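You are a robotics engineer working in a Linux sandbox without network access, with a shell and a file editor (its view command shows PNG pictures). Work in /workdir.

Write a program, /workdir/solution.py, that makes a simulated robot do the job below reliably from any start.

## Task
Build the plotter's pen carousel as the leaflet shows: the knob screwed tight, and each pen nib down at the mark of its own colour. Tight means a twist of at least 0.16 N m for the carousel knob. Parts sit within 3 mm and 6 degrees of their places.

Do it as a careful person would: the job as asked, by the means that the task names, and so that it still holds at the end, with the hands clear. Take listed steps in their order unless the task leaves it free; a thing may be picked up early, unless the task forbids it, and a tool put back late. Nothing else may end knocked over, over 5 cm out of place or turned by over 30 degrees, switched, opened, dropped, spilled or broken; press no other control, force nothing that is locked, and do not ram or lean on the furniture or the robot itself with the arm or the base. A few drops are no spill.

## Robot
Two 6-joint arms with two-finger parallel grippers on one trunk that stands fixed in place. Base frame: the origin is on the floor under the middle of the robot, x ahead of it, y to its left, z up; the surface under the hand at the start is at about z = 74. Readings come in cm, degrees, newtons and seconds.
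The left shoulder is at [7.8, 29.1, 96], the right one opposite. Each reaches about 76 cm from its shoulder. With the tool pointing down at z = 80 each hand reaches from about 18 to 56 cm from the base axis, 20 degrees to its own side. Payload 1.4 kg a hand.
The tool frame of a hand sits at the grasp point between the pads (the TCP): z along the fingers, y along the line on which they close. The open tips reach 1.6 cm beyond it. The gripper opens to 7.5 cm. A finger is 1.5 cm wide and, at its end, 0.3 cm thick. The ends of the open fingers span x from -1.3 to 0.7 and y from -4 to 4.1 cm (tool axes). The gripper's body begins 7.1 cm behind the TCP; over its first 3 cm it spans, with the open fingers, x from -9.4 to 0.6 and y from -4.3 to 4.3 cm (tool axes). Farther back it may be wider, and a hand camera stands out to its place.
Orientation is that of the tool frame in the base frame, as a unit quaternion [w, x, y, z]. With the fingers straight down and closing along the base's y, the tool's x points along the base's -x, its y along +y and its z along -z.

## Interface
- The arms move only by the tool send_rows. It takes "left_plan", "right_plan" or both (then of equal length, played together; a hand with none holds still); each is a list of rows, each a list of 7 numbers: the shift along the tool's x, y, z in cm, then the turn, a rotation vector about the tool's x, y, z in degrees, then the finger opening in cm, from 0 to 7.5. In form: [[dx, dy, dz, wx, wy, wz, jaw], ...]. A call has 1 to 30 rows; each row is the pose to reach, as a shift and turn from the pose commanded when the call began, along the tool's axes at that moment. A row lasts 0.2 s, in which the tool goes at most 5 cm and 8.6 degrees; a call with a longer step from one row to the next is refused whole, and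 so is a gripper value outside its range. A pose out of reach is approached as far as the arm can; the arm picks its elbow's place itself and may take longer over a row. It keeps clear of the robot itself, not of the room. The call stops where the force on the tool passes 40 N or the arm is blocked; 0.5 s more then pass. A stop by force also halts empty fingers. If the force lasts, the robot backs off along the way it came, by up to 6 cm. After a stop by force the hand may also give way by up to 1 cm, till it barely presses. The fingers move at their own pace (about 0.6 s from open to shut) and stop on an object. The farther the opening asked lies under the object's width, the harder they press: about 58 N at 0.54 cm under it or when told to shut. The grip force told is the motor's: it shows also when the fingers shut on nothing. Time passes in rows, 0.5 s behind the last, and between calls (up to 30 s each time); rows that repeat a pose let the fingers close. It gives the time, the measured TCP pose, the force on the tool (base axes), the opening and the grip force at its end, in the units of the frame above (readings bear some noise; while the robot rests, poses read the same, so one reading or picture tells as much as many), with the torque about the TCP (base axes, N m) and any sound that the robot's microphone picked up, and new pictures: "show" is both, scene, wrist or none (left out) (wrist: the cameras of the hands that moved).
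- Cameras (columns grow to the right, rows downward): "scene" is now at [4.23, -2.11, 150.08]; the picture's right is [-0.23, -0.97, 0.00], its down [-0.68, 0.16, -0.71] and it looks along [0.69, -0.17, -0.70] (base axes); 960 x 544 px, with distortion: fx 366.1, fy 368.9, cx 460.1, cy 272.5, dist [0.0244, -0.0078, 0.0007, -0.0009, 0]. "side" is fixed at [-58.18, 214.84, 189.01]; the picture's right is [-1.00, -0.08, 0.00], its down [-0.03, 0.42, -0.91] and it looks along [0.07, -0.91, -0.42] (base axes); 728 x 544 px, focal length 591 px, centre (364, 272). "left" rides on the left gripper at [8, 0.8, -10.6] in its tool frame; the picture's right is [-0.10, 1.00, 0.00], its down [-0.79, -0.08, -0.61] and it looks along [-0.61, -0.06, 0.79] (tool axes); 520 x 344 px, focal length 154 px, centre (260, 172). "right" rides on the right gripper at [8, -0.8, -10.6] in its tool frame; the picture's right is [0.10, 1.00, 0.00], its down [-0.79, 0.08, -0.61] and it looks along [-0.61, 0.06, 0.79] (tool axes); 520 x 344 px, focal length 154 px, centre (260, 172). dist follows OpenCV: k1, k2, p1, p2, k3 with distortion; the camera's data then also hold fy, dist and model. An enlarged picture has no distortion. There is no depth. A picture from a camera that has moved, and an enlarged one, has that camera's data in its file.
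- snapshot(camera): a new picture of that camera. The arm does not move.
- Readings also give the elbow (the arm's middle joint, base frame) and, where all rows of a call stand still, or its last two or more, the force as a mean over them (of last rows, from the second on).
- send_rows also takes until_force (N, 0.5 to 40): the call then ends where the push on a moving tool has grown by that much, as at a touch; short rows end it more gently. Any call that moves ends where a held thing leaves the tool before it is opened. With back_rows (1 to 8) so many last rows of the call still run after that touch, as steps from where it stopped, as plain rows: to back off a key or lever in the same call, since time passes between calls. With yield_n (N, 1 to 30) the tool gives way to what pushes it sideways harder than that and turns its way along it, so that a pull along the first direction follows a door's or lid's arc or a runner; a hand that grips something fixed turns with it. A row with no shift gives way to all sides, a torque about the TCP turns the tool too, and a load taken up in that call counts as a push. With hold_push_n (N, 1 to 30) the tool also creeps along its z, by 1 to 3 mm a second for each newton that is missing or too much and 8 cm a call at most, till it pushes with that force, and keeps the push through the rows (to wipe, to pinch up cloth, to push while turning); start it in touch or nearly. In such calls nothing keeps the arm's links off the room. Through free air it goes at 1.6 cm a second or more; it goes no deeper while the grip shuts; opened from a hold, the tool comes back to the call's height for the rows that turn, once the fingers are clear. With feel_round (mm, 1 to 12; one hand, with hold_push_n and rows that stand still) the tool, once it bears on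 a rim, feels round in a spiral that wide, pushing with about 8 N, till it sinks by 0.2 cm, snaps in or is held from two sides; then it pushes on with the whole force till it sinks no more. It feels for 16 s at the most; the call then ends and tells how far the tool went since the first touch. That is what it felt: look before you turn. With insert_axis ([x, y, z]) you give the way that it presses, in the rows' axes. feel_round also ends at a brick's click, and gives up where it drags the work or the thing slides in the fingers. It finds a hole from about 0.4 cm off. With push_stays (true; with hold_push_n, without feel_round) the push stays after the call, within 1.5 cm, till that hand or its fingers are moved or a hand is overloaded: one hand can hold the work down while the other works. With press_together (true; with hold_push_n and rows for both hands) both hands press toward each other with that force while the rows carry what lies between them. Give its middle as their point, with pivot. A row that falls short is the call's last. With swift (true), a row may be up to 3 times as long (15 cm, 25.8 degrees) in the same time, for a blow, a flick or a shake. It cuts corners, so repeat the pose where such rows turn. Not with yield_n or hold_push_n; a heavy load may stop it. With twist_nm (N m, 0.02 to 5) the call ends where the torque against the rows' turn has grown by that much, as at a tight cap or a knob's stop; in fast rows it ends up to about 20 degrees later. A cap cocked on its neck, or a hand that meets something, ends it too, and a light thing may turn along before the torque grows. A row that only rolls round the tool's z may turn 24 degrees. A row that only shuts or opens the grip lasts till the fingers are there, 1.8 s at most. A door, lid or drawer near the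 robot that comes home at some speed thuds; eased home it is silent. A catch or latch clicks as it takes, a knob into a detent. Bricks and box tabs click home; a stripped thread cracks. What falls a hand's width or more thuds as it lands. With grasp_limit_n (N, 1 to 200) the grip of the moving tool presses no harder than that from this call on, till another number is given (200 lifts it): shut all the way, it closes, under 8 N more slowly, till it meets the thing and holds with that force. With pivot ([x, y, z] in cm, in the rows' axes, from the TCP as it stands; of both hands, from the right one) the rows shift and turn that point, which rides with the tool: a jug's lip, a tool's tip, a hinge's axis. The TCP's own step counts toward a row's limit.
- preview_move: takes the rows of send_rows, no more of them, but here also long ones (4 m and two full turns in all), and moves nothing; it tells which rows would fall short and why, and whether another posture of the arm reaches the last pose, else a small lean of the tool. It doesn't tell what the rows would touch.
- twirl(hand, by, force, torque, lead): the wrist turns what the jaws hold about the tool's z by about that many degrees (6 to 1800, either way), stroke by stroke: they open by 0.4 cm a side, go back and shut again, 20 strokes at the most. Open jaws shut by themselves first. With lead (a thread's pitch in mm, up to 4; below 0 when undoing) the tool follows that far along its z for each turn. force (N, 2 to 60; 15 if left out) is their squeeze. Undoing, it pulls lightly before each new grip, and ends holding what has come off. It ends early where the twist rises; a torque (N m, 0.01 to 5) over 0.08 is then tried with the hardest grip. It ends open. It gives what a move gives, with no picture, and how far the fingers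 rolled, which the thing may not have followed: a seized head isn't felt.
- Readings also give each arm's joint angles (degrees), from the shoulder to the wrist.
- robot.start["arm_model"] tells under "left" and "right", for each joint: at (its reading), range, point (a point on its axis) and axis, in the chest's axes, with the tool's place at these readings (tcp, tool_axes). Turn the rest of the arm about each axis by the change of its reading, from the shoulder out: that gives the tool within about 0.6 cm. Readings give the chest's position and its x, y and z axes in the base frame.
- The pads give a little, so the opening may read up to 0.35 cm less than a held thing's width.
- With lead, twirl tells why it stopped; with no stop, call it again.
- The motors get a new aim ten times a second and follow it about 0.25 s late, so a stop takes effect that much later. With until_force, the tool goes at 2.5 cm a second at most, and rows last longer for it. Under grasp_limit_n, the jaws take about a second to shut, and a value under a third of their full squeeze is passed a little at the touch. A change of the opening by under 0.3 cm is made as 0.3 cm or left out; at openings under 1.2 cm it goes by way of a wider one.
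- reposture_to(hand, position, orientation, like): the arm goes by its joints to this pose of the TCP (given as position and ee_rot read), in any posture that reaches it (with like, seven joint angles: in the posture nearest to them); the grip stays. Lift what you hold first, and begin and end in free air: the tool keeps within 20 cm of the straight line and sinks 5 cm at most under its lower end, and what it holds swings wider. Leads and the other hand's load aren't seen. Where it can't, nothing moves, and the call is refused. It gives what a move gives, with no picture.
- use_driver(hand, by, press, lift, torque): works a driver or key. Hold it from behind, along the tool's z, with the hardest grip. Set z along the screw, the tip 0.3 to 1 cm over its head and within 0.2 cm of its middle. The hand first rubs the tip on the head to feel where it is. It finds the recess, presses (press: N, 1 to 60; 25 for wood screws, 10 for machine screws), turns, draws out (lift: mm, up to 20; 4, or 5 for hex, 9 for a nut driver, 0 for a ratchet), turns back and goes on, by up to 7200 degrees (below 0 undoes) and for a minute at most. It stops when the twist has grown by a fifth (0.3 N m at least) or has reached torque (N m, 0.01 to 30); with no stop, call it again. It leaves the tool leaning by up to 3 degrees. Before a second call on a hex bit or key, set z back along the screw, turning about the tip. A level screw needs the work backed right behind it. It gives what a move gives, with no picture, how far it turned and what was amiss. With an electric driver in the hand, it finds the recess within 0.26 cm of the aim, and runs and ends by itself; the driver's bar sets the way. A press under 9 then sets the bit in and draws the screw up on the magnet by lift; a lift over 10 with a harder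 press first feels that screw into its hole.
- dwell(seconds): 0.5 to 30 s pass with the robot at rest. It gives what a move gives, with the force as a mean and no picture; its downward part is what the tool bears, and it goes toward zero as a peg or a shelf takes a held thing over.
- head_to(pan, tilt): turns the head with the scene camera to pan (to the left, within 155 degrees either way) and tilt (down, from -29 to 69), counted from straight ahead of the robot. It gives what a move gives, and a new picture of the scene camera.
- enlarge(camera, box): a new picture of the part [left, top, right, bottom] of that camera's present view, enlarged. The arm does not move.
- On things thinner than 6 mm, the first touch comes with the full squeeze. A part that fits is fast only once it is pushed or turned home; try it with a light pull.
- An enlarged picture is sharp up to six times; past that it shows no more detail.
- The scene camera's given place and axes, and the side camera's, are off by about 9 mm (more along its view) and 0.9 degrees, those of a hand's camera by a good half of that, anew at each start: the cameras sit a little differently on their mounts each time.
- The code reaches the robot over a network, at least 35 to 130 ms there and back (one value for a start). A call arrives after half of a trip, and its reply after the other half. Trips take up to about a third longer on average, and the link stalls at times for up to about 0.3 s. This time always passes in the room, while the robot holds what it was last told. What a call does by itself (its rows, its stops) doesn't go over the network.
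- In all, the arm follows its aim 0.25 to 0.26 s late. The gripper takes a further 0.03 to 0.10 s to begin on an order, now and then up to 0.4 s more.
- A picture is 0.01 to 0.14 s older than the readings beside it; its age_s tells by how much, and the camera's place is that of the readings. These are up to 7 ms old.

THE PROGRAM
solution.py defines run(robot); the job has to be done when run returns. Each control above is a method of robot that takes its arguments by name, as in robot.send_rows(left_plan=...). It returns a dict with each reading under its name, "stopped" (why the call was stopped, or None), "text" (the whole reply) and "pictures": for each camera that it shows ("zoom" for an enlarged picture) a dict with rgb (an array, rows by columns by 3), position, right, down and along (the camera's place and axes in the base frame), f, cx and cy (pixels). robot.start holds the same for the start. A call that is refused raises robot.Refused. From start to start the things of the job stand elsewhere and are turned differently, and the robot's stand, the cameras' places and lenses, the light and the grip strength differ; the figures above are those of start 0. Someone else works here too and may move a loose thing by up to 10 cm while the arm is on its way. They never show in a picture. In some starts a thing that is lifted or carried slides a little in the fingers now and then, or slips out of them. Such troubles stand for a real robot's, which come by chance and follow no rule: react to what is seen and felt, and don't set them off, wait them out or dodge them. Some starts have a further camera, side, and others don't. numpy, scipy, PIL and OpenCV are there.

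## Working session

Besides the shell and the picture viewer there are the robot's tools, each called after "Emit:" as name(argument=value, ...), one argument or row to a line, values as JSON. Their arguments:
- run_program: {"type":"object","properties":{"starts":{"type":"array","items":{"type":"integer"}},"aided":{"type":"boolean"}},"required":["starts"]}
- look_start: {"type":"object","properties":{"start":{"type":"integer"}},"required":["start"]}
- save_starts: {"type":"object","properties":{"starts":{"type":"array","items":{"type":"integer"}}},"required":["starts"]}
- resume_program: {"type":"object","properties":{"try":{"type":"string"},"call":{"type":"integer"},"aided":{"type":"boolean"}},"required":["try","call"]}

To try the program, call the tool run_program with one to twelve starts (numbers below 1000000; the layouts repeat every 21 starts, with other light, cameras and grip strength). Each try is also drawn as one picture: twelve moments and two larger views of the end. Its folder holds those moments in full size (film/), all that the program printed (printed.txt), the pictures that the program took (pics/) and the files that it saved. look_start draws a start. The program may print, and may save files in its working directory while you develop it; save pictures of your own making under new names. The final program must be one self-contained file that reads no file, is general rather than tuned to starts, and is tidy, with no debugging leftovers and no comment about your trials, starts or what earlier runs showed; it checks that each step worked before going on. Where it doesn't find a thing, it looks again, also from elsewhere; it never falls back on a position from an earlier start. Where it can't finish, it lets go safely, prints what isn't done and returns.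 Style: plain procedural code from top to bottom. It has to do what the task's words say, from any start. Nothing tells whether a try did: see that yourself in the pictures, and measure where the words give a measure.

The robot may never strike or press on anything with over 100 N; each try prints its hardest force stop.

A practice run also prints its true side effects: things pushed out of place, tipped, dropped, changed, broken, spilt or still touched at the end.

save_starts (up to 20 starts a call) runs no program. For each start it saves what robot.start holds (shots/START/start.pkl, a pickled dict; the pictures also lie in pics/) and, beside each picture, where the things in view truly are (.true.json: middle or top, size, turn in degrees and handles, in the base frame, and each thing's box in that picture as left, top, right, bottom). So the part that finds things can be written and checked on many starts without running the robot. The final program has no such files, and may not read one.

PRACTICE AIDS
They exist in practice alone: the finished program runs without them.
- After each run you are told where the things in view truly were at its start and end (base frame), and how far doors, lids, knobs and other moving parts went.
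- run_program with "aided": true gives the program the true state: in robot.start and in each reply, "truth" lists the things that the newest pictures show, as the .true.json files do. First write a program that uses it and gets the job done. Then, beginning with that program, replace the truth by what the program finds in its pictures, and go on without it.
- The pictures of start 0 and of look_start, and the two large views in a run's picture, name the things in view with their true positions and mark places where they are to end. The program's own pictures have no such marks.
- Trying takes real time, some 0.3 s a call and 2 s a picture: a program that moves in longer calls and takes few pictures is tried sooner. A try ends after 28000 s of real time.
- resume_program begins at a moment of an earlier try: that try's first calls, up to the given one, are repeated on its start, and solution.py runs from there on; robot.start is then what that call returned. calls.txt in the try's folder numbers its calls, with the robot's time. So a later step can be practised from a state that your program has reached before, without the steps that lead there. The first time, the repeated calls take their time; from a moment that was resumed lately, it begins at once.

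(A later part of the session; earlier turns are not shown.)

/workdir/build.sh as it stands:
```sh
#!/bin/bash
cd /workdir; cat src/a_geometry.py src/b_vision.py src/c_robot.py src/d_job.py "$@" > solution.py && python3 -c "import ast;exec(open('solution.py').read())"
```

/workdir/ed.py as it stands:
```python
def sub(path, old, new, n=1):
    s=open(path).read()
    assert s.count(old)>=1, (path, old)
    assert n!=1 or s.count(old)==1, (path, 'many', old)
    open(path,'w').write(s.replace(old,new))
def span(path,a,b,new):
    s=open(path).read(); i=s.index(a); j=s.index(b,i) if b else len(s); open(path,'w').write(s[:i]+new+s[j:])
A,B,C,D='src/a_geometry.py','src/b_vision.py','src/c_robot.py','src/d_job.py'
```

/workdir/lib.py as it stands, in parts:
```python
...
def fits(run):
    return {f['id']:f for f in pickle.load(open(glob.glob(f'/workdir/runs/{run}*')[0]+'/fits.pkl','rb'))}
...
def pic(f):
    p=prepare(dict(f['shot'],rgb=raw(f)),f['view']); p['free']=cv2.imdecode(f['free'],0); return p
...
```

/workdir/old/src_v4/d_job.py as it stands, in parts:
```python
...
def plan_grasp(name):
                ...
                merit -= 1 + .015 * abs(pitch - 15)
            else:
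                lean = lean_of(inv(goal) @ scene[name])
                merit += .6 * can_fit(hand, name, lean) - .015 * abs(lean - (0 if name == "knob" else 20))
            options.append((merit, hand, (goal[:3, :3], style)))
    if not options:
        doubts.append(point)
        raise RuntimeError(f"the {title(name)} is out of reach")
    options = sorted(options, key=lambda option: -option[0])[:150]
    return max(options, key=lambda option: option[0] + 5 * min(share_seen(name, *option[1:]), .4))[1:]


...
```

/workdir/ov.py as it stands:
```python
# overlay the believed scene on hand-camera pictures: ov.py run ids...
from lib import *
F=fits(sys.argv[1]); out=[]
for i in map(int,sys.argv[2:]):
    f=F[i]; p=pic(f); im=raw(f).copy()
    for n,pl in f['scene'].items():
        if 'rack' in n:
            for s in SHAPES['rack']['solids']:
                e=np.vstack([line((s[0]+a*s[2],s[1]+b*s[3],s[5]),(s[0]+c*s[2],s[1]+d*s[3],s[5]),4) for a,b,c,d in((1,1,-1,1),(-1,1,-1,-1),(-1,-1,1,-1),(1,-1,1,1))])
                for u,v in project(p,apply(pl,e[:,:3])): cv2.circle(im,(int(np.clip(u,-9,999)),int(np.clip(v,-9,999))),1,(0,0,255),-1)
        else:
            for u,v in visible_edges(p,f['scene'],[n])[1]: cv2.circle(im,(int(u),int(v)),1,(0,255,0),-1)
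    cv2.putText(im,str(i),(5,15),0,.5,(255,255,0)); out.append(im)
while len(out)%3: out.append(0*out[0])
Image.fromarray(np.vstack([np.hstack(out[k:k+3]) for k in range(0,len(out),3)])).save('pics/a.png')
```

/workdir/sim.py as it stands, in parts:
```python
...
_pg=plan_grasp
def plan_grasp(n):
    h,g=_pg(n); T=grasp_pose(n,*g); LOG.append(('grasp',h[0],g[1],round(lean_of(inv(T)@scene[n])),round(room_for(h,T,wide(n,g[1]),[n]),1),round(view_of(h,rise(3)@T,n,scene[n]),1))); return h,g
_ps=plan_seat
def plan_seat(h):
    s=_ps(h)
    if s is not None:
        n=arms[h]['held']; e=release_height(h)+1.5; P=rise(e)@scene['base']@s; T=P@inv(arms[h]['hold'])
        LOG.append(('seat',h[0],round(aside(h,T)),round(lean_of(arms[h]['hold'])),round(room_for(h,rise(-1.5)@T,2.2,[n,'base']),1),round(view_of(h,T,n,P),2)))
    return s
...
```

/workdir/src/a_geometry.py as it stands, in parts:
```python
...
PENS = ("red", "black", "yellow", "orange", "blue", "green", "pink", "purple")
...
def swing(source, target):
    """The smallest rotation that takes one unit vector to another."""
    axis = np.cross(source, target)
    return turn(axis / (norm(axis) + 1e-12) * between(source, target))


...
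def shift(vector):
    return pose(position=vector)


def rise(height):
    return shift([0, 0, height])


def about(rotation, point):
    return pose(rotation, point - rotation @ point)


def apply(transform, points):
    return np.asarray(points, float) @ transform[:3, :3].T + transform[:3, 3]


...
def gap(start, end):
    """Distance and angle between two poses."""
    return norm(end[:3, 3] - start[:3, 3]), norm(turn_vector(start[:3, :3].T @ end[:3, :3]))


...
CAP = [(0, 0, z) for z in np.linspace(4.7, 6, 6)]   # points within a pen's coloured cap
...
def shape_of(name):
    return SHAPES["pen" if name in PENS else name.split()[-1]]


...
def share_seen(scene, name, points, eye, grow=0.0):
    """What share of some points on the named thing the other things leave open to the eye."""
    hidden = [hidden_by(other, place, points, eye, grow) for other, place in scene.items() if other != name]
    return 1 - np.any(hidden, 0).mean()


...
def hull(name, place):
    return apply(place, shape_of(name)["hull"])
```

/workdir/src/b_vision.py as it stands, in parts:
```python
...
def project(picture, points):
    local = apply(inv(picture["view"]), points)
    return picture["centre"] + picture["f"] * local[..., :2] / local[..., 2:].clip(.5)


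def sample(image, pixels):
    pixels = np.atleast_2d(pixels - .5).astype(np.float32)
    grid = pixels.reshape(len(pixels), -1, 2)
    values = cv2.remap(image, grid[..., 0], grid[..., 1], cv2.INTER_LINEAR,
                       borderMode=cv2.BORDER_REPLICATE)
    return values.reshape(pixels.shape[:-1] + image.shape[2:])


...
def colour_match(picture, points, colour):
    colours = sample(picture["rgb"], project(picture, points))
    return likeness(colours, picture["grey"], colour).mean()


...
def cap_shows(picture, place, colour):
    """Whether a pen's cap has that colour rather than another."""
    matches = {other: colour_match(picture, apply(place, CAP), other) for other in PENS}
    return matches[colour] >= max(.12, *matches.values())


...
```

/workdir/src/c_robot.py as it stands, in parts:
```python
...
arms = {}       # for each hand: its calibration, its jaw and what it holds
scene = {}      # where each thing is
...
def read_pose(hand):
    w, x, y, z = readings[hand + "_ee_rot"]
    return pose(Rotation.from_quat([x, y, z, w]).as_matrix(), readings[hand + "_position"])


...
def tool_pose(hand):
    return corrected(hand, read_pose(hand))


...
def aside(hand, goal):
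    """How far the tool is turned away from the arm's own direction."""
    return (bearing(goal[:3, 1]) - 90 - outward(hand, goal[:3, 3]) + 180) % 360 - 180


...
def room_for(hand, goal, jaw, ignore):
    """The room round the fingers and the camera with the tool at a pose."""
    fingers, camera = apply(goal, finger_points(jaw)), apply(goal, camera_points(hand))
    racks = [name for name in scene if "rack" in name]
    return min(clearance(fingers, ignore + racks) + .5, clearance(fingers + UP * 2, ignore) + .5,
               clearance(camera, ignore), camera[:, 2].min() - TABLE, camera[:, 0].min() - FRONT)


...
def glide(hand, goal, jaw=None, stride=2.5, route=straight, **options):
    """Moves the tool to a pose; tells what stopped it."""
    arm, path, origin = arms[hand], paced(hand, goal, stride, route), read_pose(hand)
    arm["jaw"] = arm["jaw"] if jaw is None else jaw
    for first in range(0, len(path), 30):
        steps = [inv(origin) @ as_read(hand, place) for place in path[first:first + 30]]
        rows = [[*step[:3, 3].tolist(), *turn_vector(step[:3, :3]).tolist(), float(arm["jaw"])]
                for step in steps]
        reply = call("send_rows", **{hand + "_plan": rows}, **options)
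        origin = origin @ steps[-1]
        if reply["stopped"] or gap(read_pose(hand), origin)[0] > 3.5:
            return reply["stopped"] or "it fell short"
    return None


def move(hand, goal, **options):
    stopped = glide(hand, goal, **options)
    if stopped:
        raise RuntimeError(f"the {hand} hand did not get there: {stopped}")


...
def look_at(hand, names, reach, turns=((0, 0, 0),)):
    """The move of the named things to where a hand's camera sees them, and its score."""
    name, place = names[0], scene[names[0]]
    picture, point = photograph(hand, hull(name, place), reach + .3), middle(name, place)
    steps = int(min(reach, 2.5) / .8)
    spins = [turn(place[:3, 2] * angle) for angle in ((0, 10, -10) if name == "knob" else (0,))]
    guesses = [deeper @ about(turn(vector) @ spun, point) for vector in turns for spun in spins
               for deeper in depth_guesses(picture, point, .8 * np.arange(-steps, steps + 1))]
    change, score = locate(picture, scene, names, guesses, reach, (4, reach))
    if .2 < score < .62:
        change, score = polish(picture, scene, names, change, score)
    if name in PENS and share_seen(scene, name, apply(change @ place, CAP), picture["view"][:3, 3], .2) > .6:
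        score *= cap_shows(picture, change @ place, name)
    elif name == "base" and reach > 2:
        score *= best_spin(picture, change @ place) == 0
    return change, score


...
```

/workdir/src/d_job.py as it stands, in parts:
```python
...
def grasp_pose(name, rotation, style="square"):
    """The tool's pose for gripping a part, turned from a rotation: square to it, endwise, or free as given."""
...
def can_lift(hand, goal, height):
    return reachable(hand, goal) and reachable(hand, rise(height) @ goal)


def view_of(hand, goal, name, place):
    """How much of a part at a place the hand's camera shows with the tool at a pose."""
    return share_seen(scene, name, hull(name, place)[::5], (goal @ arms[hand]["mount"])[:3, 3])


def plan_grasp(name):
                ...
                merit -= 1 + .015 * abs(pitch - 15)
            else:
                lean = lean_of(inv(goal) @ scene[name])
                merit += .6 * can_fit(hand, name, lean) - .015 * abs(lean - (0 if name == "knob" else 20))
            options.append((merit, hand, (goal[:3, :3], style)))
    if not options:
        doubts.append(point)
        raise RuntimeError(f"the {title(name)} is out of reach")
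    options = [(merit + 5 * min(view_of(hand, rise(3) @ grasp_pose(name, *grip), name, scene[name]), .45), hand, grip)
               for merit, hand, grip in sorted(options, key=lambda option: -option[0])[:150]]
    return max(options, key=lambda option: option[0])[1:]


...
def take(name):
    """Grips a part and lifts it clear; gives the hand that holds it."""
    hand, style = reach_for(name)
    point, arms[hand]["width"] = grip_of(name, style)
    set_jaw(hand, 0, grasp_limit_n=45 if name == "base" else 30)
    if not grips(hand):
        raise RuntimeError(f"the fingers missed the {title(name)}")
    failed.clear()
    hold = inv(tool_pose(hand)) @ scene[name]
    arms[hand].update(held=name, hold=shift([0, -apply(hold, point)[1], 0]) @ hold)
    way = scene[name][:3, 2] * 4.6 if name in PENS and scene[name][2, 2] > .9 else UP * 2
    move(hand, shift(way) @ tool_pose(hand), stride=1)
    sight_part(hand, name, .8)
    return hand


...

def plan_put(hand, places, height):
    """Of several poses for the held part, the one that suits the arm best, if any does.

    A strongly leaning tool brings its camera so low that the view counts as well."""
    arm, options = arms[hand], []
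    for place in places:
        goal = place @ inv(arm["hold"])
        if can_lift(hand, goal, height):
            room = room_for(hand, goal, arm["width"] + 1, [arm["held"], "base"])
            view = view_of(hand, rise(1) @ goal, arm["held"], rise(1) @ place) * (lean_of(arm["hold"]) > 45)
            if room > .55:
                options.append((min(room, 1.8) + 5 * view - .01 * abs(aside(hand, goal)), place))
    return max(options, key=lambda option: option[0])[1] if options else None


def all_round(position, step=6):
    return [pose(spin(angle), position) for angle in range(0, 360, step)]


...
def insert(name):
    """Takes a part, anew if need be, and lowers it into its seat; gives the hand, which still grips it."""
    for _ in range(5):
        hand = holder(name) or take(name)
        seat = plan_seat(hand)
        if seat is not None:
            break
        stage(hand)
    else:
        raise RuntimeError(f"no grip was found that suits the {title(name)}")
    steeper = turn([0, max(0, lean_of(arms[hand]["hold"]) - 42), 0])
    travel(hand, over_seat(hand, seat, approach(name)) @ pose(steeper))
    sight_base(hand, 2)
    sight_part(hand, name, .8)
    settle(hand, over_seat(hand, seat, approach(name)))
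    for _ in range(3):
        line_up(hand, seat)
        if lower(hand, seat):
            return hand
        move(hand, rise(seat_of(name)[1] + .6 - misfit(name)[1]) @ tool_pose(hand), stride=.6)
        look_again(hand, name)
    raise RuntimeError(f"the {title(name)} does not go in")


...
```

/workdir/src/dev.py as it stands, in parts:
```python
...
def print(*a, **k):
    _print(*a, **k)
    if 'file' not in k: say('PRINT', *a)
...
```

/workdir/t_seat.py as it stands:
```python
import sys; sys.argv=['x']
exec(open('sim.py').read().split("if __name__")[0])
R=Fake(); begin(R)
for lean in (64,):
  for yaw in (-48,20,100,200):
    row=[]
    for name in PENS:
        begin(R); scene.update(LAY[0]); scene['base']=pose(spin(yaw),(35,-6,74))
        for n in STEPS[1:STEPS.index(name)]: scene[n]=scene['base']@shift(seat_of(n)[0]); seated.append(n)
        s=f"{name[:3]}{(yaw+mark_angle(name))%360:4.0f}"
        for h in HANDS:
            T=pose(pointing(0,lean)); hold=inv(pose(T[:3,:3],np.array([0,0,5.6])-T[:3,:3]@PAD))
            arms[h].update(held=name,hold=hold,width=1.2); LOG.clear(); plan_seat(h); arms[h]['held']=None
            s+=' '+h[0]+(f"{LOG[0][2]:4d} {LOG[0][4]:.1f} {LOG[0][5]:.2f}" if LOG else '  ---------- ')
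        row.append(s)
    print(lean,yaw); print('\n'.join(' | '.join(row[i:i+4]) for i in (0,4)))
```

View /workdir/pics/a.png

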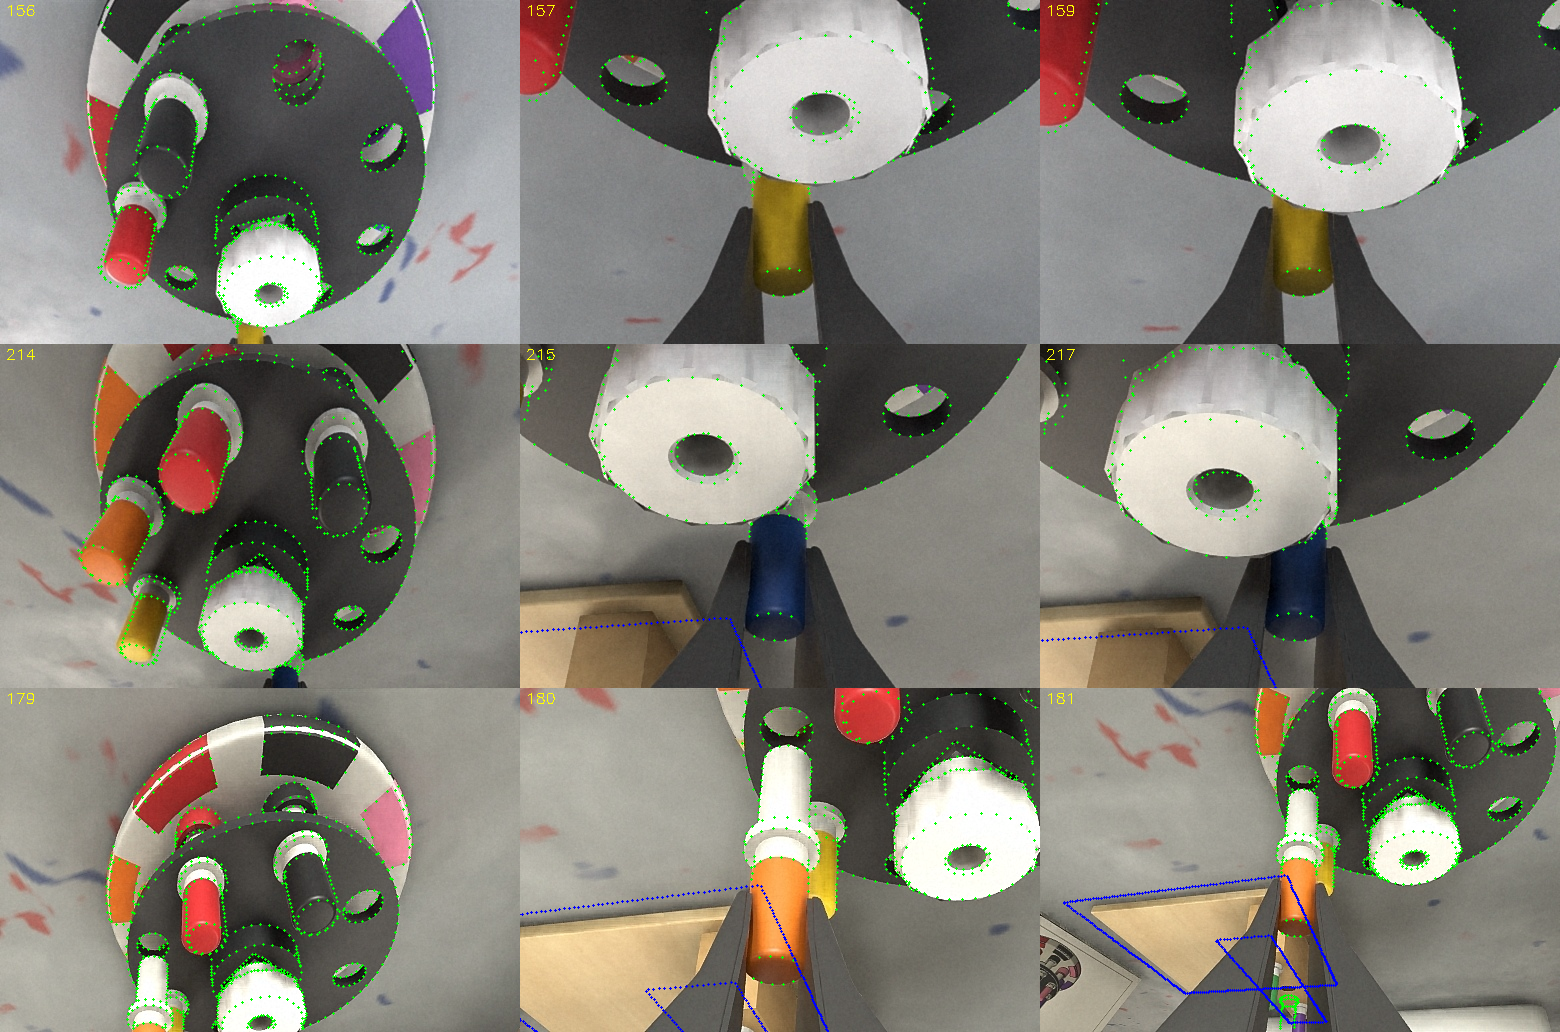

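```bash
cd /workdir && cat lib.py | head -30; python3 - <<'EOF'
from lib import *
F=fits('020_start26')
for i in (173,174,175,177,178,180,181,182):
    f=F[i]; p=pic(f); n=f['names'][0]
    if n not in PENS: continue
    pts=apply(f['scene'][n],CAP)
    print(i,n,p['grey'],sample(p['rgb'],project(p,pts)).mean(0),{o:round(float(colour_match(p,pts,o)),2) for o in PENS if colour_match(p,pts,o)>.02})
EOF
```

```text
import pickle,time,sys,glob
exec(open('/workdir/src/a_geometry.py').read()+open('/workdir/src/b_vision.py').read())
from PIL import Image
np.set_printoptions(precision=2,suppress=True,linewidth=200)
def fits(run):
    return {f['id']:f for f in pickle.load(open(glob.glob(f'/workdir/runs/{run}*')[0]+'/fits.pkl','rb'))}
def raw(f): return cv2.imdecode(f['png'],1)
def pic(f):
    p=prepare(dict(f['shot'],rgb=raw(f)),f['view']); p['free']=cv2.imdecode(f['free'],0); return p
def crop(f,n,r=130,k=3):
    p=pic(f); u,v=project(p,middle(n,f['scene'][n])).astype(int); im=np.pad(raw(f),((r,r),(r,r),(0,0)))
    return cv2.resize(im[v:v+2*r,u:u+2*r],None,fx=k,fy=k,interpolation=cv2.INTER_CUBIC)
173 orange [125. 124. 114.] [193.69  95.86  29.35] {'red': 0.15, 'yellow': 0.03, 'orange': 0.98}
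174 orange [135. 133. 123.] [208.25 102.48  33.38] {'red': 0.16, 'yellow': 0.03, 'orange': 0.98}
175 orange [144. 143. 132.] [229.66 116.21  37.64] {'red': 0.14, 'yellow': 0.04, 'orange': 0.99}
177 orange [138. 137. 127.] [253.62 164.35  86.65] {'yellow': 0.22, 'orange': 0.19}
178 orange [146. 145. 134.] [253.53 162.35  82.94] {'yellow': 0.23, 'orange': 0.24}
180 orange [166. 164. 153.] [254.11 172.67  89.61] {'yellow': 0.29, 'orange': 0.12}
181 orange [148. 145. 135.] [253.42 162.2   83.32] {'yellow': 0.24, 'orange': 0.21}
182 orange [138. 136. 125.] [251.1  158.07  82.62] {'yellow': 0.2, 'orange': 0.23}
```

```bash
cd /workdir && W=210 ./lg 020_start31 'do_step knob' 42 | grep -v TEXT
```

```text
do_step knob
insert knob
take knob
plan_grasp knob
 -> right square pitch 25 heading 31 outward -12 lean 25 room 2.5
 #176 277s l [34.6 -3.6 86.7] n3 d[0. -0. 3.] err[-0.04 -0.03 0.04] 0.1 F [-0. 0. -0.] Tz -0.01 jaw 4.89 0 
 #177 282s l [21.8 53.9 100.] n25 d[-12.58 57.61 13.3] err[-0.15 -0.07 0.04] 0.3 F [-0. -2. -1.] Tz 0.01 jaw 4.89 0 
 #178 287s r [58.4 -40.8 84.5] n19 d[36.64 13.03 -16.06] err[-0.15 0.13 0.33] 0.4 F [0. -0. 0.] Tz 0.0 jaw 7.5 0 
 #179 288s r [58.7 -40.9 83.2] n2 d[0.23 -0.15 -1.33] err[0.04 0.05 0.11] 0.3 F [-1. 0. -0.] Tz 0.04 jaw 7.5 0 
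 L74 knob 0.63 g21 at [58.46 -38.23 75.51] moved [-0.88 2.55 -0.1] [2.8 1.6 -0.1] tilt 3.2 
plan_grasp knob
 -> right square pitch 20 heading -57 outward -9 lean 23 room 2.2
 #181 290s r [58.6 -40.8 83.8] n2 d[-0.17 0.03 0.82] err[0.09 0.04 -0.27] 0.2 F [1. 0. -2.] Tz -0.01 jaw 7.5 0 
 #182 295s r [57.3 -37.9 84.2] n19 d[-1.34 2.94 0.27] err[0.01 -0.08 0.13] 0.3 F [1. -1. -0.] Tz 0.0 jaw 7.5 0 
 #183 296s r [57.3 -37.8 83.1] n2 d[0.13 0.06 -1.13] err[-0.11 0.04 0.08] 0.2 F [-0. 1. -0.] Tz 0.03 jaw 7.5 0 
 L75 knob 0.63 g21 at [58.16 -39.52 75.58] moved [-0.3 -1.28 0.07] [-6.2 0.8 0.3] tilt 4.2 
 #185 299s r [57.6 -39.1 79.4] n8 d[0.76 -1.36 -3.21] err[-0.52 0.13 -0.55] 1.5 F [3. -1. -0.] Tz 0.02 jaw 5.7 0 {'until_force': 20} 
 #186 300s r [58.4 -39.2 80.3] n2 d[0.52 -0.13 0.55] err[0.36 -0.06 0.33] 0.7 F [1. -0. 0.] Tz 0.0 jaw 5.7 0 {'until_force': 20} stopped in row 2 (right hand): the arm was blocked; the commanded pose is now the
PRINT knob: the right hand did not get there: stopped in row 2 (right hand): the arm was blocked; the commanded pose is now the measured one; looking again
find_again knob
 #187 302s l [21.8 53.9 100.] n3 d[0. 0. 0.] err[0.01 -0.01 0.] 0.0 F [0. -0. -0.] Tz -0.02 jaw 6.21 0 
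 #188 303s r [58.3 -39.2 80.2] n3 d[0. 0. 0.] err[-0.09 0.03 -0.1] 0.2 F [1. 0. 0.] Tz -0.01 jaw 6.99 0 
 #189 304s r [59.3 -39.4 83.5] n5 d[0.8 -0.13 2.91] err[0.2 -0.05 0.46] 1.2 F [-3. 1. 0.] Tz 0.0 jaw 6.99 0 
survey
 #190 306s r [59.4 -39.4 83.9] n2 d[0.22 -0.03 0.96] err[-0.18 0.06 -0.65] 1.3 F [0. -1. -2.] Tz 0.02 jaw 6.99 0 
 #191 312s r [21.8 -53.8 99.8] n25 d[-37.37 -14.63 16.14] err[-0.17 0.22 -0.2] 0.7 F [-1. 1. -0.] Tz 0.03 jaw 6.99 0 stopped in row 25 (right hand): the arm was blocked; the commanded pose is now the measured o
PRINT knob: the right hand did not get there: stopped in row 25 (right hand): the arm was blocked; the commanded pose is now the measured one; looking again
find_again knob
 #192 313s l [21.8 53.9 100.] n3 d[0. 0. 0.] err[0.01 0. 0.] 0.0 F [1. -0. 0.] Tz -0.02 jaw 7.5 0 
 #193 314s r [21.9 -53.9 99.9] n3 d[0. 0. 0.] err[0. 0. 0.11] 0.1 F [-0. 0. -1.] Tz 0.01 jaw 7.5 0 
survey
search scene
 L76 base 0.69 g6 at [33.79 -5.57 78.49] moved [-1.5 -2.1 0.36] [0.4 -1.5 41.6] tilt 1.5 
 => found True [34.16 -5.58 77.75] 0 None
view_carousel left
 #197 322s l [31.7 -2.5 89.] n25 d[9.84 -56.37 -11.05] err[0.01 -0.04 0.01] 0.1 F [-1. 1. 0.] Tz -0.02 jaw 7.5 0 
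 L77 base 0.68 g7 at [34.58 -4.22 77.3] moved [0.42 1.36 -0.44] [-2.1 1.8 -0.5] tilt 2.8 
 -> sag -0.51 head [-0.91 0.79] twist [-2.6 -3.54 1.35]
view_carousel right
 #199 328s l [22. 54.1 99.9] n25 d[-9.68 56.48 10.71] err[-0.05 0.08 -0.09] 0.2 F [-0. -1. -0.] Tz 0.01 jaw 7.5 0 
```

```bash
cd /workdir && python3 - <<'EOF'
import re,glob,numpy as np
for d in sorted(glob.glob('runs/020_*')):
    E={'l':[],'r':[]}
    for l in open(d+'/log.txt'):
        m=re.match(r'  #\d+ \d+s (\w) .* err\[(.*?)\] ([\d.]+) F',l)
        if m and 'stopped' not in l and "'until_force': 8" not in l and "'until_force': 15" not in l: E[m[1]].append(np.linalg.norm([float(x) for x in m[2].split()]))
    print(d[9:],*[f"{h} n{len(e)} med {np.median(e):.2f} p90 {np.percentile(e,90):.2f} max {max(e):.2f} |" for h,e in E.items()])
EOF
W=200 ./lg 020_start31 'do_step tube' 26 | grep -v TEXT | cut -c1-150
```

```text
start21 l n178 med 0.18 p90 0.34 max 0.64 | r n216 med 0.13 p90 0.26 max 1.46 |
start22 l n96 med 0.11 p90 0.22 max 0.49 | r n208 med 0.10 p90 0.20 max 1.55 |
start23 l n107 med 0.12 p90 0.26 max 0.42 | r n197 med 0.11 p90 0.24 max 1.75 |
start24 l n116 med 0.15 p90 0.27 max 0.48 | r n231 med 0.14 p90 0.29 max 1.61 |
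start25 l n108 med 0.16 p90 0.27 max 0.40 | r n207 med 0.13 p90 0.25 max 1.74 |
start26 l n109 med 0.11 p90 0.25 max 0.38 | r n187 med 0.10 p90 0.23 max 1.56 |
start27 l n110 med 0.15 p90 0.30 max 0.54 | r n217 med 0.14 p90 0.31 max 1.50 |
start28 l n93 med 0.14 p90 0.28 max 0.41 | r n208 med 0.12 p90 0.24 max 1.44 |
start29 l n70 med 0.13 p90 0.25 max 0.50 | r n218 med 0.12 p90 0.25 max 1.61 |
start30 l n91 med 0.14 p90 0.36 max 0.58 | r n238 med 0.16 p90 0.28 max 1.57 |
start31 l n113 med 0.11 p90 0.26 max 0.60 | r n247 med 0.11 p90 0.26 max 1.52 |
start32 l n110 med 0.14 p90 0.26 max 0.50 | r n263 med 0.11 p90 0.23 max 1.56 |
do_step tube
insert tube
take tube
plan_grasp tube
 -> right square pitch 43 heading 6 outward -17 lean 48 room 3.2
 #39 69s r [34.7 -6.2 86.9] n3 d[-0. -0. 4.] err[-0.01 0.02 0.02] 0.2 F [-0. -1. -1.] Tz 0.03 jaw 3.3 0 
 #40 74s r [61. -46.9 87.1] n22 d[26.51 -40.63 -0.02] err[-0.19 -0.06 0.27] 0.3 F [1. 0. -1.] Tz -0.01 jaw 7.47 0 
 #41 75s r [62. -47.1 83.6] n3 d[0.89 -0.16 -3.76] err[0.09 -0.03 0.26] 0.4 F [-0. 0. 1.] Tz 0.01 jaw 7.47 0 
 L25 tube 0.50 g7 at [63.56 -46.62 75.26] moved [0.13 0.38 -0.98] [0.7 -0.9 -0.3] tilt 17.2 
 L26 tube 0.61 polished at [63.57 -46.64 75.27] moved [0.13 0.36 -0.97] [2. 0.8 -0.1] tilt 19.2 
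 #43 78s r [63. -47. 79.] n5 d[1.08 0.04 -4.44] err[-0.11 -0.01 -0.16] 0.6 F [1. -0. 0.] Tz 0.03 jaw 6.18 0 {'until_force': 20} 
 #44 79s r [63.2 -47. 79.1] n2 d[0.11 0.01 0.16] err[0.11 0.07 -0.13] 0.6 F [3. -3. -2.] Tz -0.01 jaw 6.18 0 {'until_force': 20} 
 #45 80s r [63. -47. 79.1] n2 d[-0.11 -0.07 0.13] err[-0.06 0.03 -0.12] 0.9 F [4. -2. -1.] Tz -0.03 jaw 6.18 0 {'until_force': 20} 
 L27 tube 0.49 g1 at [64.13 -47.21 75.5] moved [0.56 -0.57 0.23] [-0.2 -0.3 -0.1] tilt 18.9 
 #47 82s r [63.3 -47.5 79.] n5 d[0.63 -0.6 0.16] err[-0.32 0.13 -0.26] 0.8 F [4. -1. -1.] Tz -0.03 jaw 6.18 0 
 #48 84s r [64. -47.8 79.7] n2 d[0.32 -0.13 0.26] err[0.39 -0.17 0.44] 1.4 F [2. -1. -1.] Tz -0.02 jaw 6.18 0 
 #49 85s r [63.6 -47.6 79.2] n2 d[-0.39 0.17 -0.44] err[-0.09 0.02 -0.05] 0.0 F [3. -2. -1.] Tz -0.01 jaw 6.18 0 
 #50 86s r [63.8 -47.7 76.9] n3 d[0.09 -0.02 -2.55] err[0.17 -0.06 0.27] 0.8 F [-4. 1. 0.] Tz 0.0 jaw 6.18 0 {'until_force': 20} 
 #51 87s r [63.7 -47.6 76.8] n2 d[-0.17 0.06 -0.27] err[0.03 0.03 0.21] 0.2 F [1. -0. 0.] Tz -0.05 jaw 6.18 0 {'until_force': 20} 
 #52 88s r [63.2 -47.5 76.] n2 d[-0.03 -0.03 -0.21] err[-0.42 0.13 -0.67] 1.7 F [2. -2. -1.] Tz 0.02 jaw 6.18 0 {'until_force': 20} 
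 #53 92s r [63.3 -47.5 75.9] n3 d[0. 0. 0.] err[0.07 -0.03 -0.08] 0.5 F [1. -1. 1.] Tz 0.02 jaw 0.0 0 {'grasp_limit_n': 30} stopped in row 1 (right ha
PRINT tube: the fingers missed the tube; looking again
find_again tube
 #54 93s l [21.7 54. 99.9] n3 d[0. 0. 0.] err[0.01 0. 0.] 0.0 F [-0. 0. -1.] Tz -0.01 jaw 7.5 0 
 #55 94s r [63.2 -47.4 75.9] n3 d[0. 0. 0.] err[-0.07 0.09 -0.08] 0.5 F [3. -2. -0.] Tz 0.04 jaw 1.29 0 
```

```bash
cd /workdir && W=170 ./lg 020_start27 'do_step tube' 34 | grep -v TEXT | cut -c1-150; python3 ov.py 020_start27 29 30 31 32 33 34
```

```text
do_step tube
insert tube
take tube
plan_grasp tube
 -> right free pitch 47 heading -48 outward -5 lean 59 room 2.2
 #44 75s r [34.6 -6.1 86.7] n3 d[0. -0. 4.] err[-0.27 0.18 0.09] 0.4 F [-0. 0. -0.] Tz -0.01 jaw 3.29 0 
 #45 80s r [66.7 -36. 87.2] n24 d[32.14 -29.65 -0.09] err[-0.03 -0.25 0.51] 0.3 F [-2. 0. -0.] Tz 0.04 jaw 7.44 0 
 #46 82s r [67.5 -36. 83.2] n3 d[0.72 0.19 -3.78] err[0.05 -0.17 -0.14] 0.4 F [-3. -1. 0.] Tz -0.02 jaw 7.44 0 
 L28 tube 0.48 g7 at [68.97 -37.15 75.99] moved [0.21 -0.76 -0.3] [0.2 1.1 -0.1] tilt 20.3 
 L29 tube 0.53 polished at [68.94 -37.1 76.07] moved [0.18 -0.71 -0.21] [-0.7 -0.7 0.3] tilt 18.6 
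 #48 85s r [68.8 -36.6 80.] n4 d[1.19 -0.63 -3.27] err[0.1 0. 0.04] 0.1 F [-4. -1. 1.] Tz 0.0 jaw 6.18 0 {'until_force': 20} 
 L30 tube 0.45 g1 at [68.86 -37.08 75.97] moved [-0.08 0.02 -0.1] [1. 1.1 -0.4] tilt 19.7 
 L31 tube 0.50 g91 at [68.86 -37.1 75.94] moved [-0.07 -0. -0.13] [0.8 1. -0.3] tilt 19.6 
 #51 89s r [68.4 -36.6 79.5] n2 d[-0.16 -0.01 -0.37] err[-0.17 0.05 -0.17] 0.4 F [5. -0. -1.] Tz -0.03 jaw 6.18 0 
 #52 90s r [68.8 -36.6 79.9] n2 d[0.17 -0.05 0.17] err[0.17 0.01 0.28] 0.4 F [-3. -0. 0.] Tz 0.01 jaw 6.18 0 
 #53 91s r [68.5 -36.6 79.5] n2 d[-0.17 -0.01 -0.28] err[-0.07 -0.05 -0.12] 0.3 F [-2. 1. 0.] Tz -0.01 jaw 6.18 0 
 #54 92s r [68.5 -36.6 76.9] n2 d[0.07 0.05 -2.48] err[-0.05 0. -0.11] 0.2 F [-1. -0. 0.] Tz 0.01 jaw 6.18 0 {'until_force': 20} 
 #55 95s r [68.7 -36.8 77.4] n3 d[0. 0. 0.] err[0.2 -0.15 0.46] 0.9 F [-1. -1. 0.] Tz 0.02 jaw 3.37 26 {'grasp_limit_n': 30} 
 #56 96s r [68.5 -36.6 78.8] n4 d[0. 0. 2.] err[-0.2 0.1 -0.62] 0.7 F [-1. 1. -0.] Tz 0.02 jaw 3.37 26 
 L32 tube 0.16 g3 at [68.59 -36.37 77.3] moved [-0.07 0.62 -0.02] [0.1 -1.7 0.] tilt 18.5 
 L33 tube 0.14 g91 at [68.22 -36.88 76.43] moved [-0.43 0.1 -0.89] [-5.3 6.9 0.4] tilt 27.7 
PRINT tube: the tube is not where it was; looking again
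find_again tube
 #59 99s l [22. 54. 100.] n3 d[0. 0. 0.] err[0. 0. 0.] 0.0 F [-1. 0. -1.] Tz -0.02 jaw 7.51 0 
 #60 100s r [67.7 -36.5 81.8] n5 d[-0.81 0.09 3.] err[0.07 0.03 -0.01] 0.1 F [2. 0. -1.] Tz -0.01 jaw 3.37 26 
 L34 tube 0.16 g3 at [67.81 -36.33 80.3] moved [-0. 0.54 -0.06] [1.7 0.2 -0.6] tilt 20.6 
 L35 tube 0.38 g91 at [67.88 -36.82 80.57] moved [0.07 0.05 0.21] [5.9 -16.4 0.9] tilt 6.3 
 L36 tube 0.56 polished at [67.88 -36.76 80.68] moved [0.07 0.11 0.32] [0.9 -17. -2.1] tilt 3.4 
survey
 #63 104s r [67.3 -36.5 84.8] n3 d[-0.54 0.06 3.] err[0.13 -0.05 0.01] 0.3 F [2. 0. 0.] Tz 0.03 jaw 3.37 26 
 #64 111s r [21.9 -54.1 100.1] n30 d[-45.29 -17.47 15.19] err[-0.07 -0.09 0.12] 0.3 F [1. -1. 0.] Tz -0.01 jaw 3.37 26 
search scene
 L37 base 0.82 g6 at [35.2 -6.57 77.6] moved [-0.8 -1.85 -0.53] [0. 0. 42.2] tilt 0.1 
 => found True [35.19 -6.57 77.63] 0 None
```

View /workdir/pics/a.png

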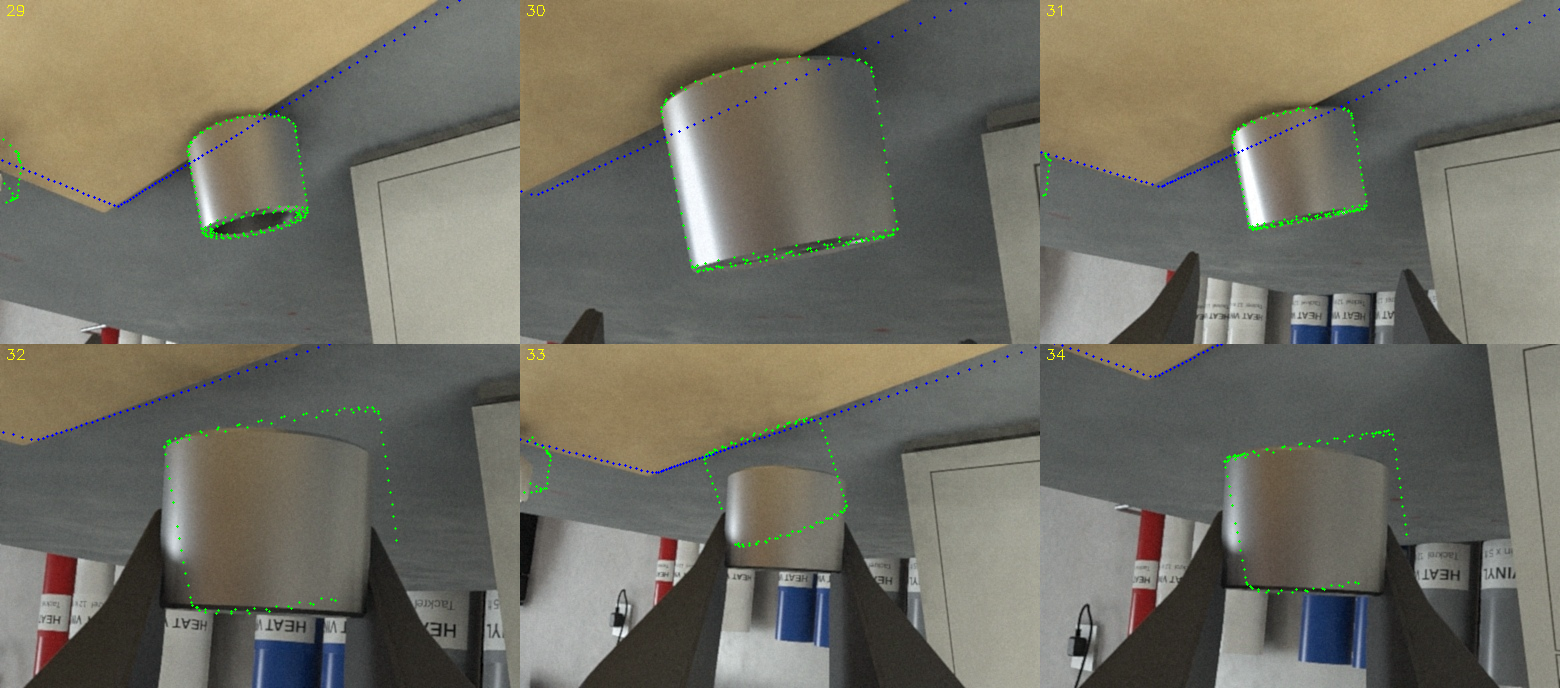

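```bash
cd /workdir && cat > /tmp/e1.py <<'EOF'
from ed import *
span(D,'def plan_put(','def all_round(','''def plan_put(hand, places, height):
    """Of several poses for the held part, the one with the best room and view, if the arm reaches any."""
    arm, options = arms[hand], []
    upper_half = shape_of(arm["held"])["middle"] * np.linspace(1.1, 2, 10)[:, None]
    for place in places:
        goal = place @ inv(arm["hold"])
        if can_lift(hand, goal, height):
            room = room_for(hand, goal, arm["width"] + 1, [arm["held"], "base"])
            view = share_seen(scene, arm["held"], apply(place, upper_half), (goal @ arm["mount"])[:3, 3], .5)
            if room > .55:
                options.append((min(room, 1.8) + 3 * min(view, .7) - .01 * abs(aside(hand, goal)), place))
    return max(options, key=lambda option: option[0])[1] if options else None


''')
sub(B,'''    """Whether a pen's cap has that colour rather than another."""
    matches = {other: colour_match(picture, apply(place, CAP), other) for other in PENS}
    return matches[colour] >= max(.12, *matches.values())''','''    """Whether a pen's cap has that colour. Glare can make it look half like the next one."""
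    matches = {other: colour_match(picture, apply(place, CAP), other) for other in PENS}
    return matches[colour] >= max(.11, .4 * max(matches.values()))''')
sub(C,'''    if name in PENS and share_seen(scene, name, apply(change @ place, CAP), picture["view"][:3, 3], .2) > .6:
        score *= cap_shows(picture, change @ place, name)
''','''    if name in PENS and arms[hand]["held"] != name:
        if share_seen(scene, name, apply(change @ place, CAP), picture["view"][:3, 3], .2) > .6:
            score *= cap_shows(picture, change @ place, name)
''')
sub(C,'''    for _ in range(3):
        move(hand, goal, **options)
        distance, angle = gap(tool_pose(hand), goal)
        if distance < .15 and angle < .7:
            return''','''    for slack in (1, 1.3, 2, 3, 4):
        move(hand, goal, **options)
        distance, angle = gap(tool_pose(hand), goal)
        if distance < .15 * slack and angle < .7 * slack:
            return''')
sub(C,'''        if reply["stopped"] or gap(read_pose(hand), origin)[0] > 3.5:
            return reply["stopped"] or "it fell short"
    return None''','''        stopped, short = reply["stopped"] or "", gap(read_pose(hand), origin)[0]
        if short > 3.5 or stopped and not ("blocked" in stopped and short < .8):
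            return stopped or "it fell short"
    return None''')
sub(D,'''    arms[hand].update(held=name, hold=shift([0, -apply(hold, point)[1], 0]) @ hold)
''','''    if style == "free":
        hold = about(swing(hold[:3, 2], hold[:3, 2] * (1, 0, 1)), apply(hold, point)) @ hold
    arms[hand].update(held=name, hold=shift([0, -apply(hold, point)[1], 0]) @ hold)
''')
sub(D,'''    options = [(merit + 5 * min(view_of(hand, rise(3) @ grasp_pose(name, *grip), name, scene[name]), .45), hand, grip)
               for merit, hand, grip in sorted(options, key=lambda option: -option[0])[:150]]
    return max(options, key=lambda option: option[0])[1:]''','''    options = sorted(options, key=lambda option: -option[0])[:150]
    return max(options, key=lambda option: option[0] + 5 * min(view_of(name, *option[1:]), .45))[1:]''')
span(D,'def view_of(','def plan_grasp(','''def view_of(name, hand, grip):
    """How much of a part the hand's camera shows from a little above a grip."""
    eye = (rise(3) @ grasp_pose(name, *grip) @ arms[hand]["mount"])[:3, 3]
    return share_seen(scene, name, hull(name, scene[name])[::5], eye)


''')
sub('sim.py','round(view_of(h,rise(3)@T,n,scene[n]),1)','round(view_of(n,h,g),1)')
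sub('sim.py',"round(view_of(h,T,n,P),2)","round(share_seen(scene,n,apply(rise(-1.5)@P,shape_of(n)['middle']*np.linspace(1.1,2,10)[:,None]),(rise(-1.5)@T@arms[h]['mount'])[:3,3],.5),2)")
EOF
python3 /tmp/e1.py && sed -i 's/for lean in (64,)/for lean in (64,20)/; s/for yaw in (-48,20,100,200)/for yaw in (-48,-140,-68)/' t_seat.py && python3 t_seat.py
```

```text
64 -48
red 290 l  17 1.3 0.90 r   3 1.8 1.00 | bla 244 l   8 1.3 1.00 r   0 2.0 1.00 | yel  20 l -20 1.8 1.00 r  11 1.4 1.00 | ora 334 l  -5 1.3 1.00 r  27 1.8 1.00
blu 110 l   1 2.2 1.00 r -16 1.6 1.00 | gre  64 l  22 1.7 1.00 r -12 1.3 0.90 | pin 200 l   2 1.8 1.00 r   6 1.9 1.00 | pur 154 l   0 1.9 1.00 r  14 1.6 1.00
64 -140
red 198 l   0 1.8 1.00 r  -2 2.2 1.00 | bla 152 l  -3 2.0 1.00 r  12 1.6 1.00 | yel 288 l  15 1.3 0.90 r   1 1.8 1.00 | ora 242 l -24 1.2 1.00 r  -3 1.9 1.00
blu  18 l -22 1.8 1.00 r   9 1.4 1.00 | gre 332 l  -7 1.3 1.00 r  25 1.8 1.00 | pin 108 l  -1 1.9 1.00 r  25 1.2 1.00 | pur  62 l  20 1.7 1.00 r -14 1.3 0.90
64 -68
red 270 l  53 1.9 1.00 r   0 1.8 1.00 | bla 224 l   7 1.8 1.00 r -11 1.8 1.00 | yel 360 l -39 1.8 1.00 r  -8 1.4 1.00 | ora 314 l -24 1.3 1.00 r   7 1.8 1.00
blu  90 l  -3 1.9 1.00 r   8 1.2 1.00 | gre  44 l   2 1.7 1.00 r  37 1.3 1.00 | pin 180 l   0 1.8 1.00 r -11 1.7 1.00 | pur 134 l   2 1.8 1.00 r  -6 1.6 1.00
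20 -48
red 290 l  17 1.7 0.90 r  -3 1.8 0.90 | bla 244 l -28 1.7 0.70 r  42 1.8 0.90 | yel  20 l -26 1.8 0.90 r  11 1.8 0.90 | ora 334 l -11 1.7 0.90 r  38 1.8 0.90
blu 110 l  -5 1.8 0.90 r -28 1.8 0.90 | gre  64 l  16 1.8 0.90 r -12 1.7 0.90 | pin 200 l  -4 1.8 0.90 r  -6 1.8 0.90 | pur 154 l  -6 1.4 0.90 r  14 1.8 0.90
20 -140
red 198 l  -6 1.8 0.90 r  -9 1.8 0.90 | bla 152 l  40 1.8 0.90 r  12 1.8 0.90 | yel 288 l  15 1.7 0.90 r  -5 1.8 0.90 | ora 242 l  36 1.8 0.90 r  -9 1.4 0.90
blu  18 l -28 1.8 0.90 r   9 1.8 0.90 | gre 332 l -13 1.7 0.90 r  37 1.8 0.90 | pin 108 l  -7 1.8 0.90 r -30 1.8 0.90 | pur  62 l  14 1.8 0.90 r -14 1.7 0.90
20 -68
red 270 l  -2 1.7 0.90 r -24 1.8 0.90 | bla 224 l  19 1.8 0.90 r  19 1.8 0.90 | yel 360 l  21 1.9 0.90 r  -8 1.8 0.90 | ora 314 l -30 1.7 0.90 r  19 1.8 0.90
blu  90 l -27 1.8 0.90 r  14 1.7 0.70 | gre  44 l  -4 1.8 0.90 r -30 1.7 0.90 | pin 180 l -25 1.8 0.90 r -29 1.8 0.90 | pur 134 l   8 1.5 0.90 r  -6 1.8 0.90
```

```bash
cd /workdir && sed -i 's/3 \* min(view, .7)/3 * min(view, .9)/' src/d_job.py && echo 'DROP_NAMES = ("black","orange","green","pink","purple")' > src/x6.py && ./build.sh src/dev.py src/x6.py src/x5.py
```

```text
(no output)
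```

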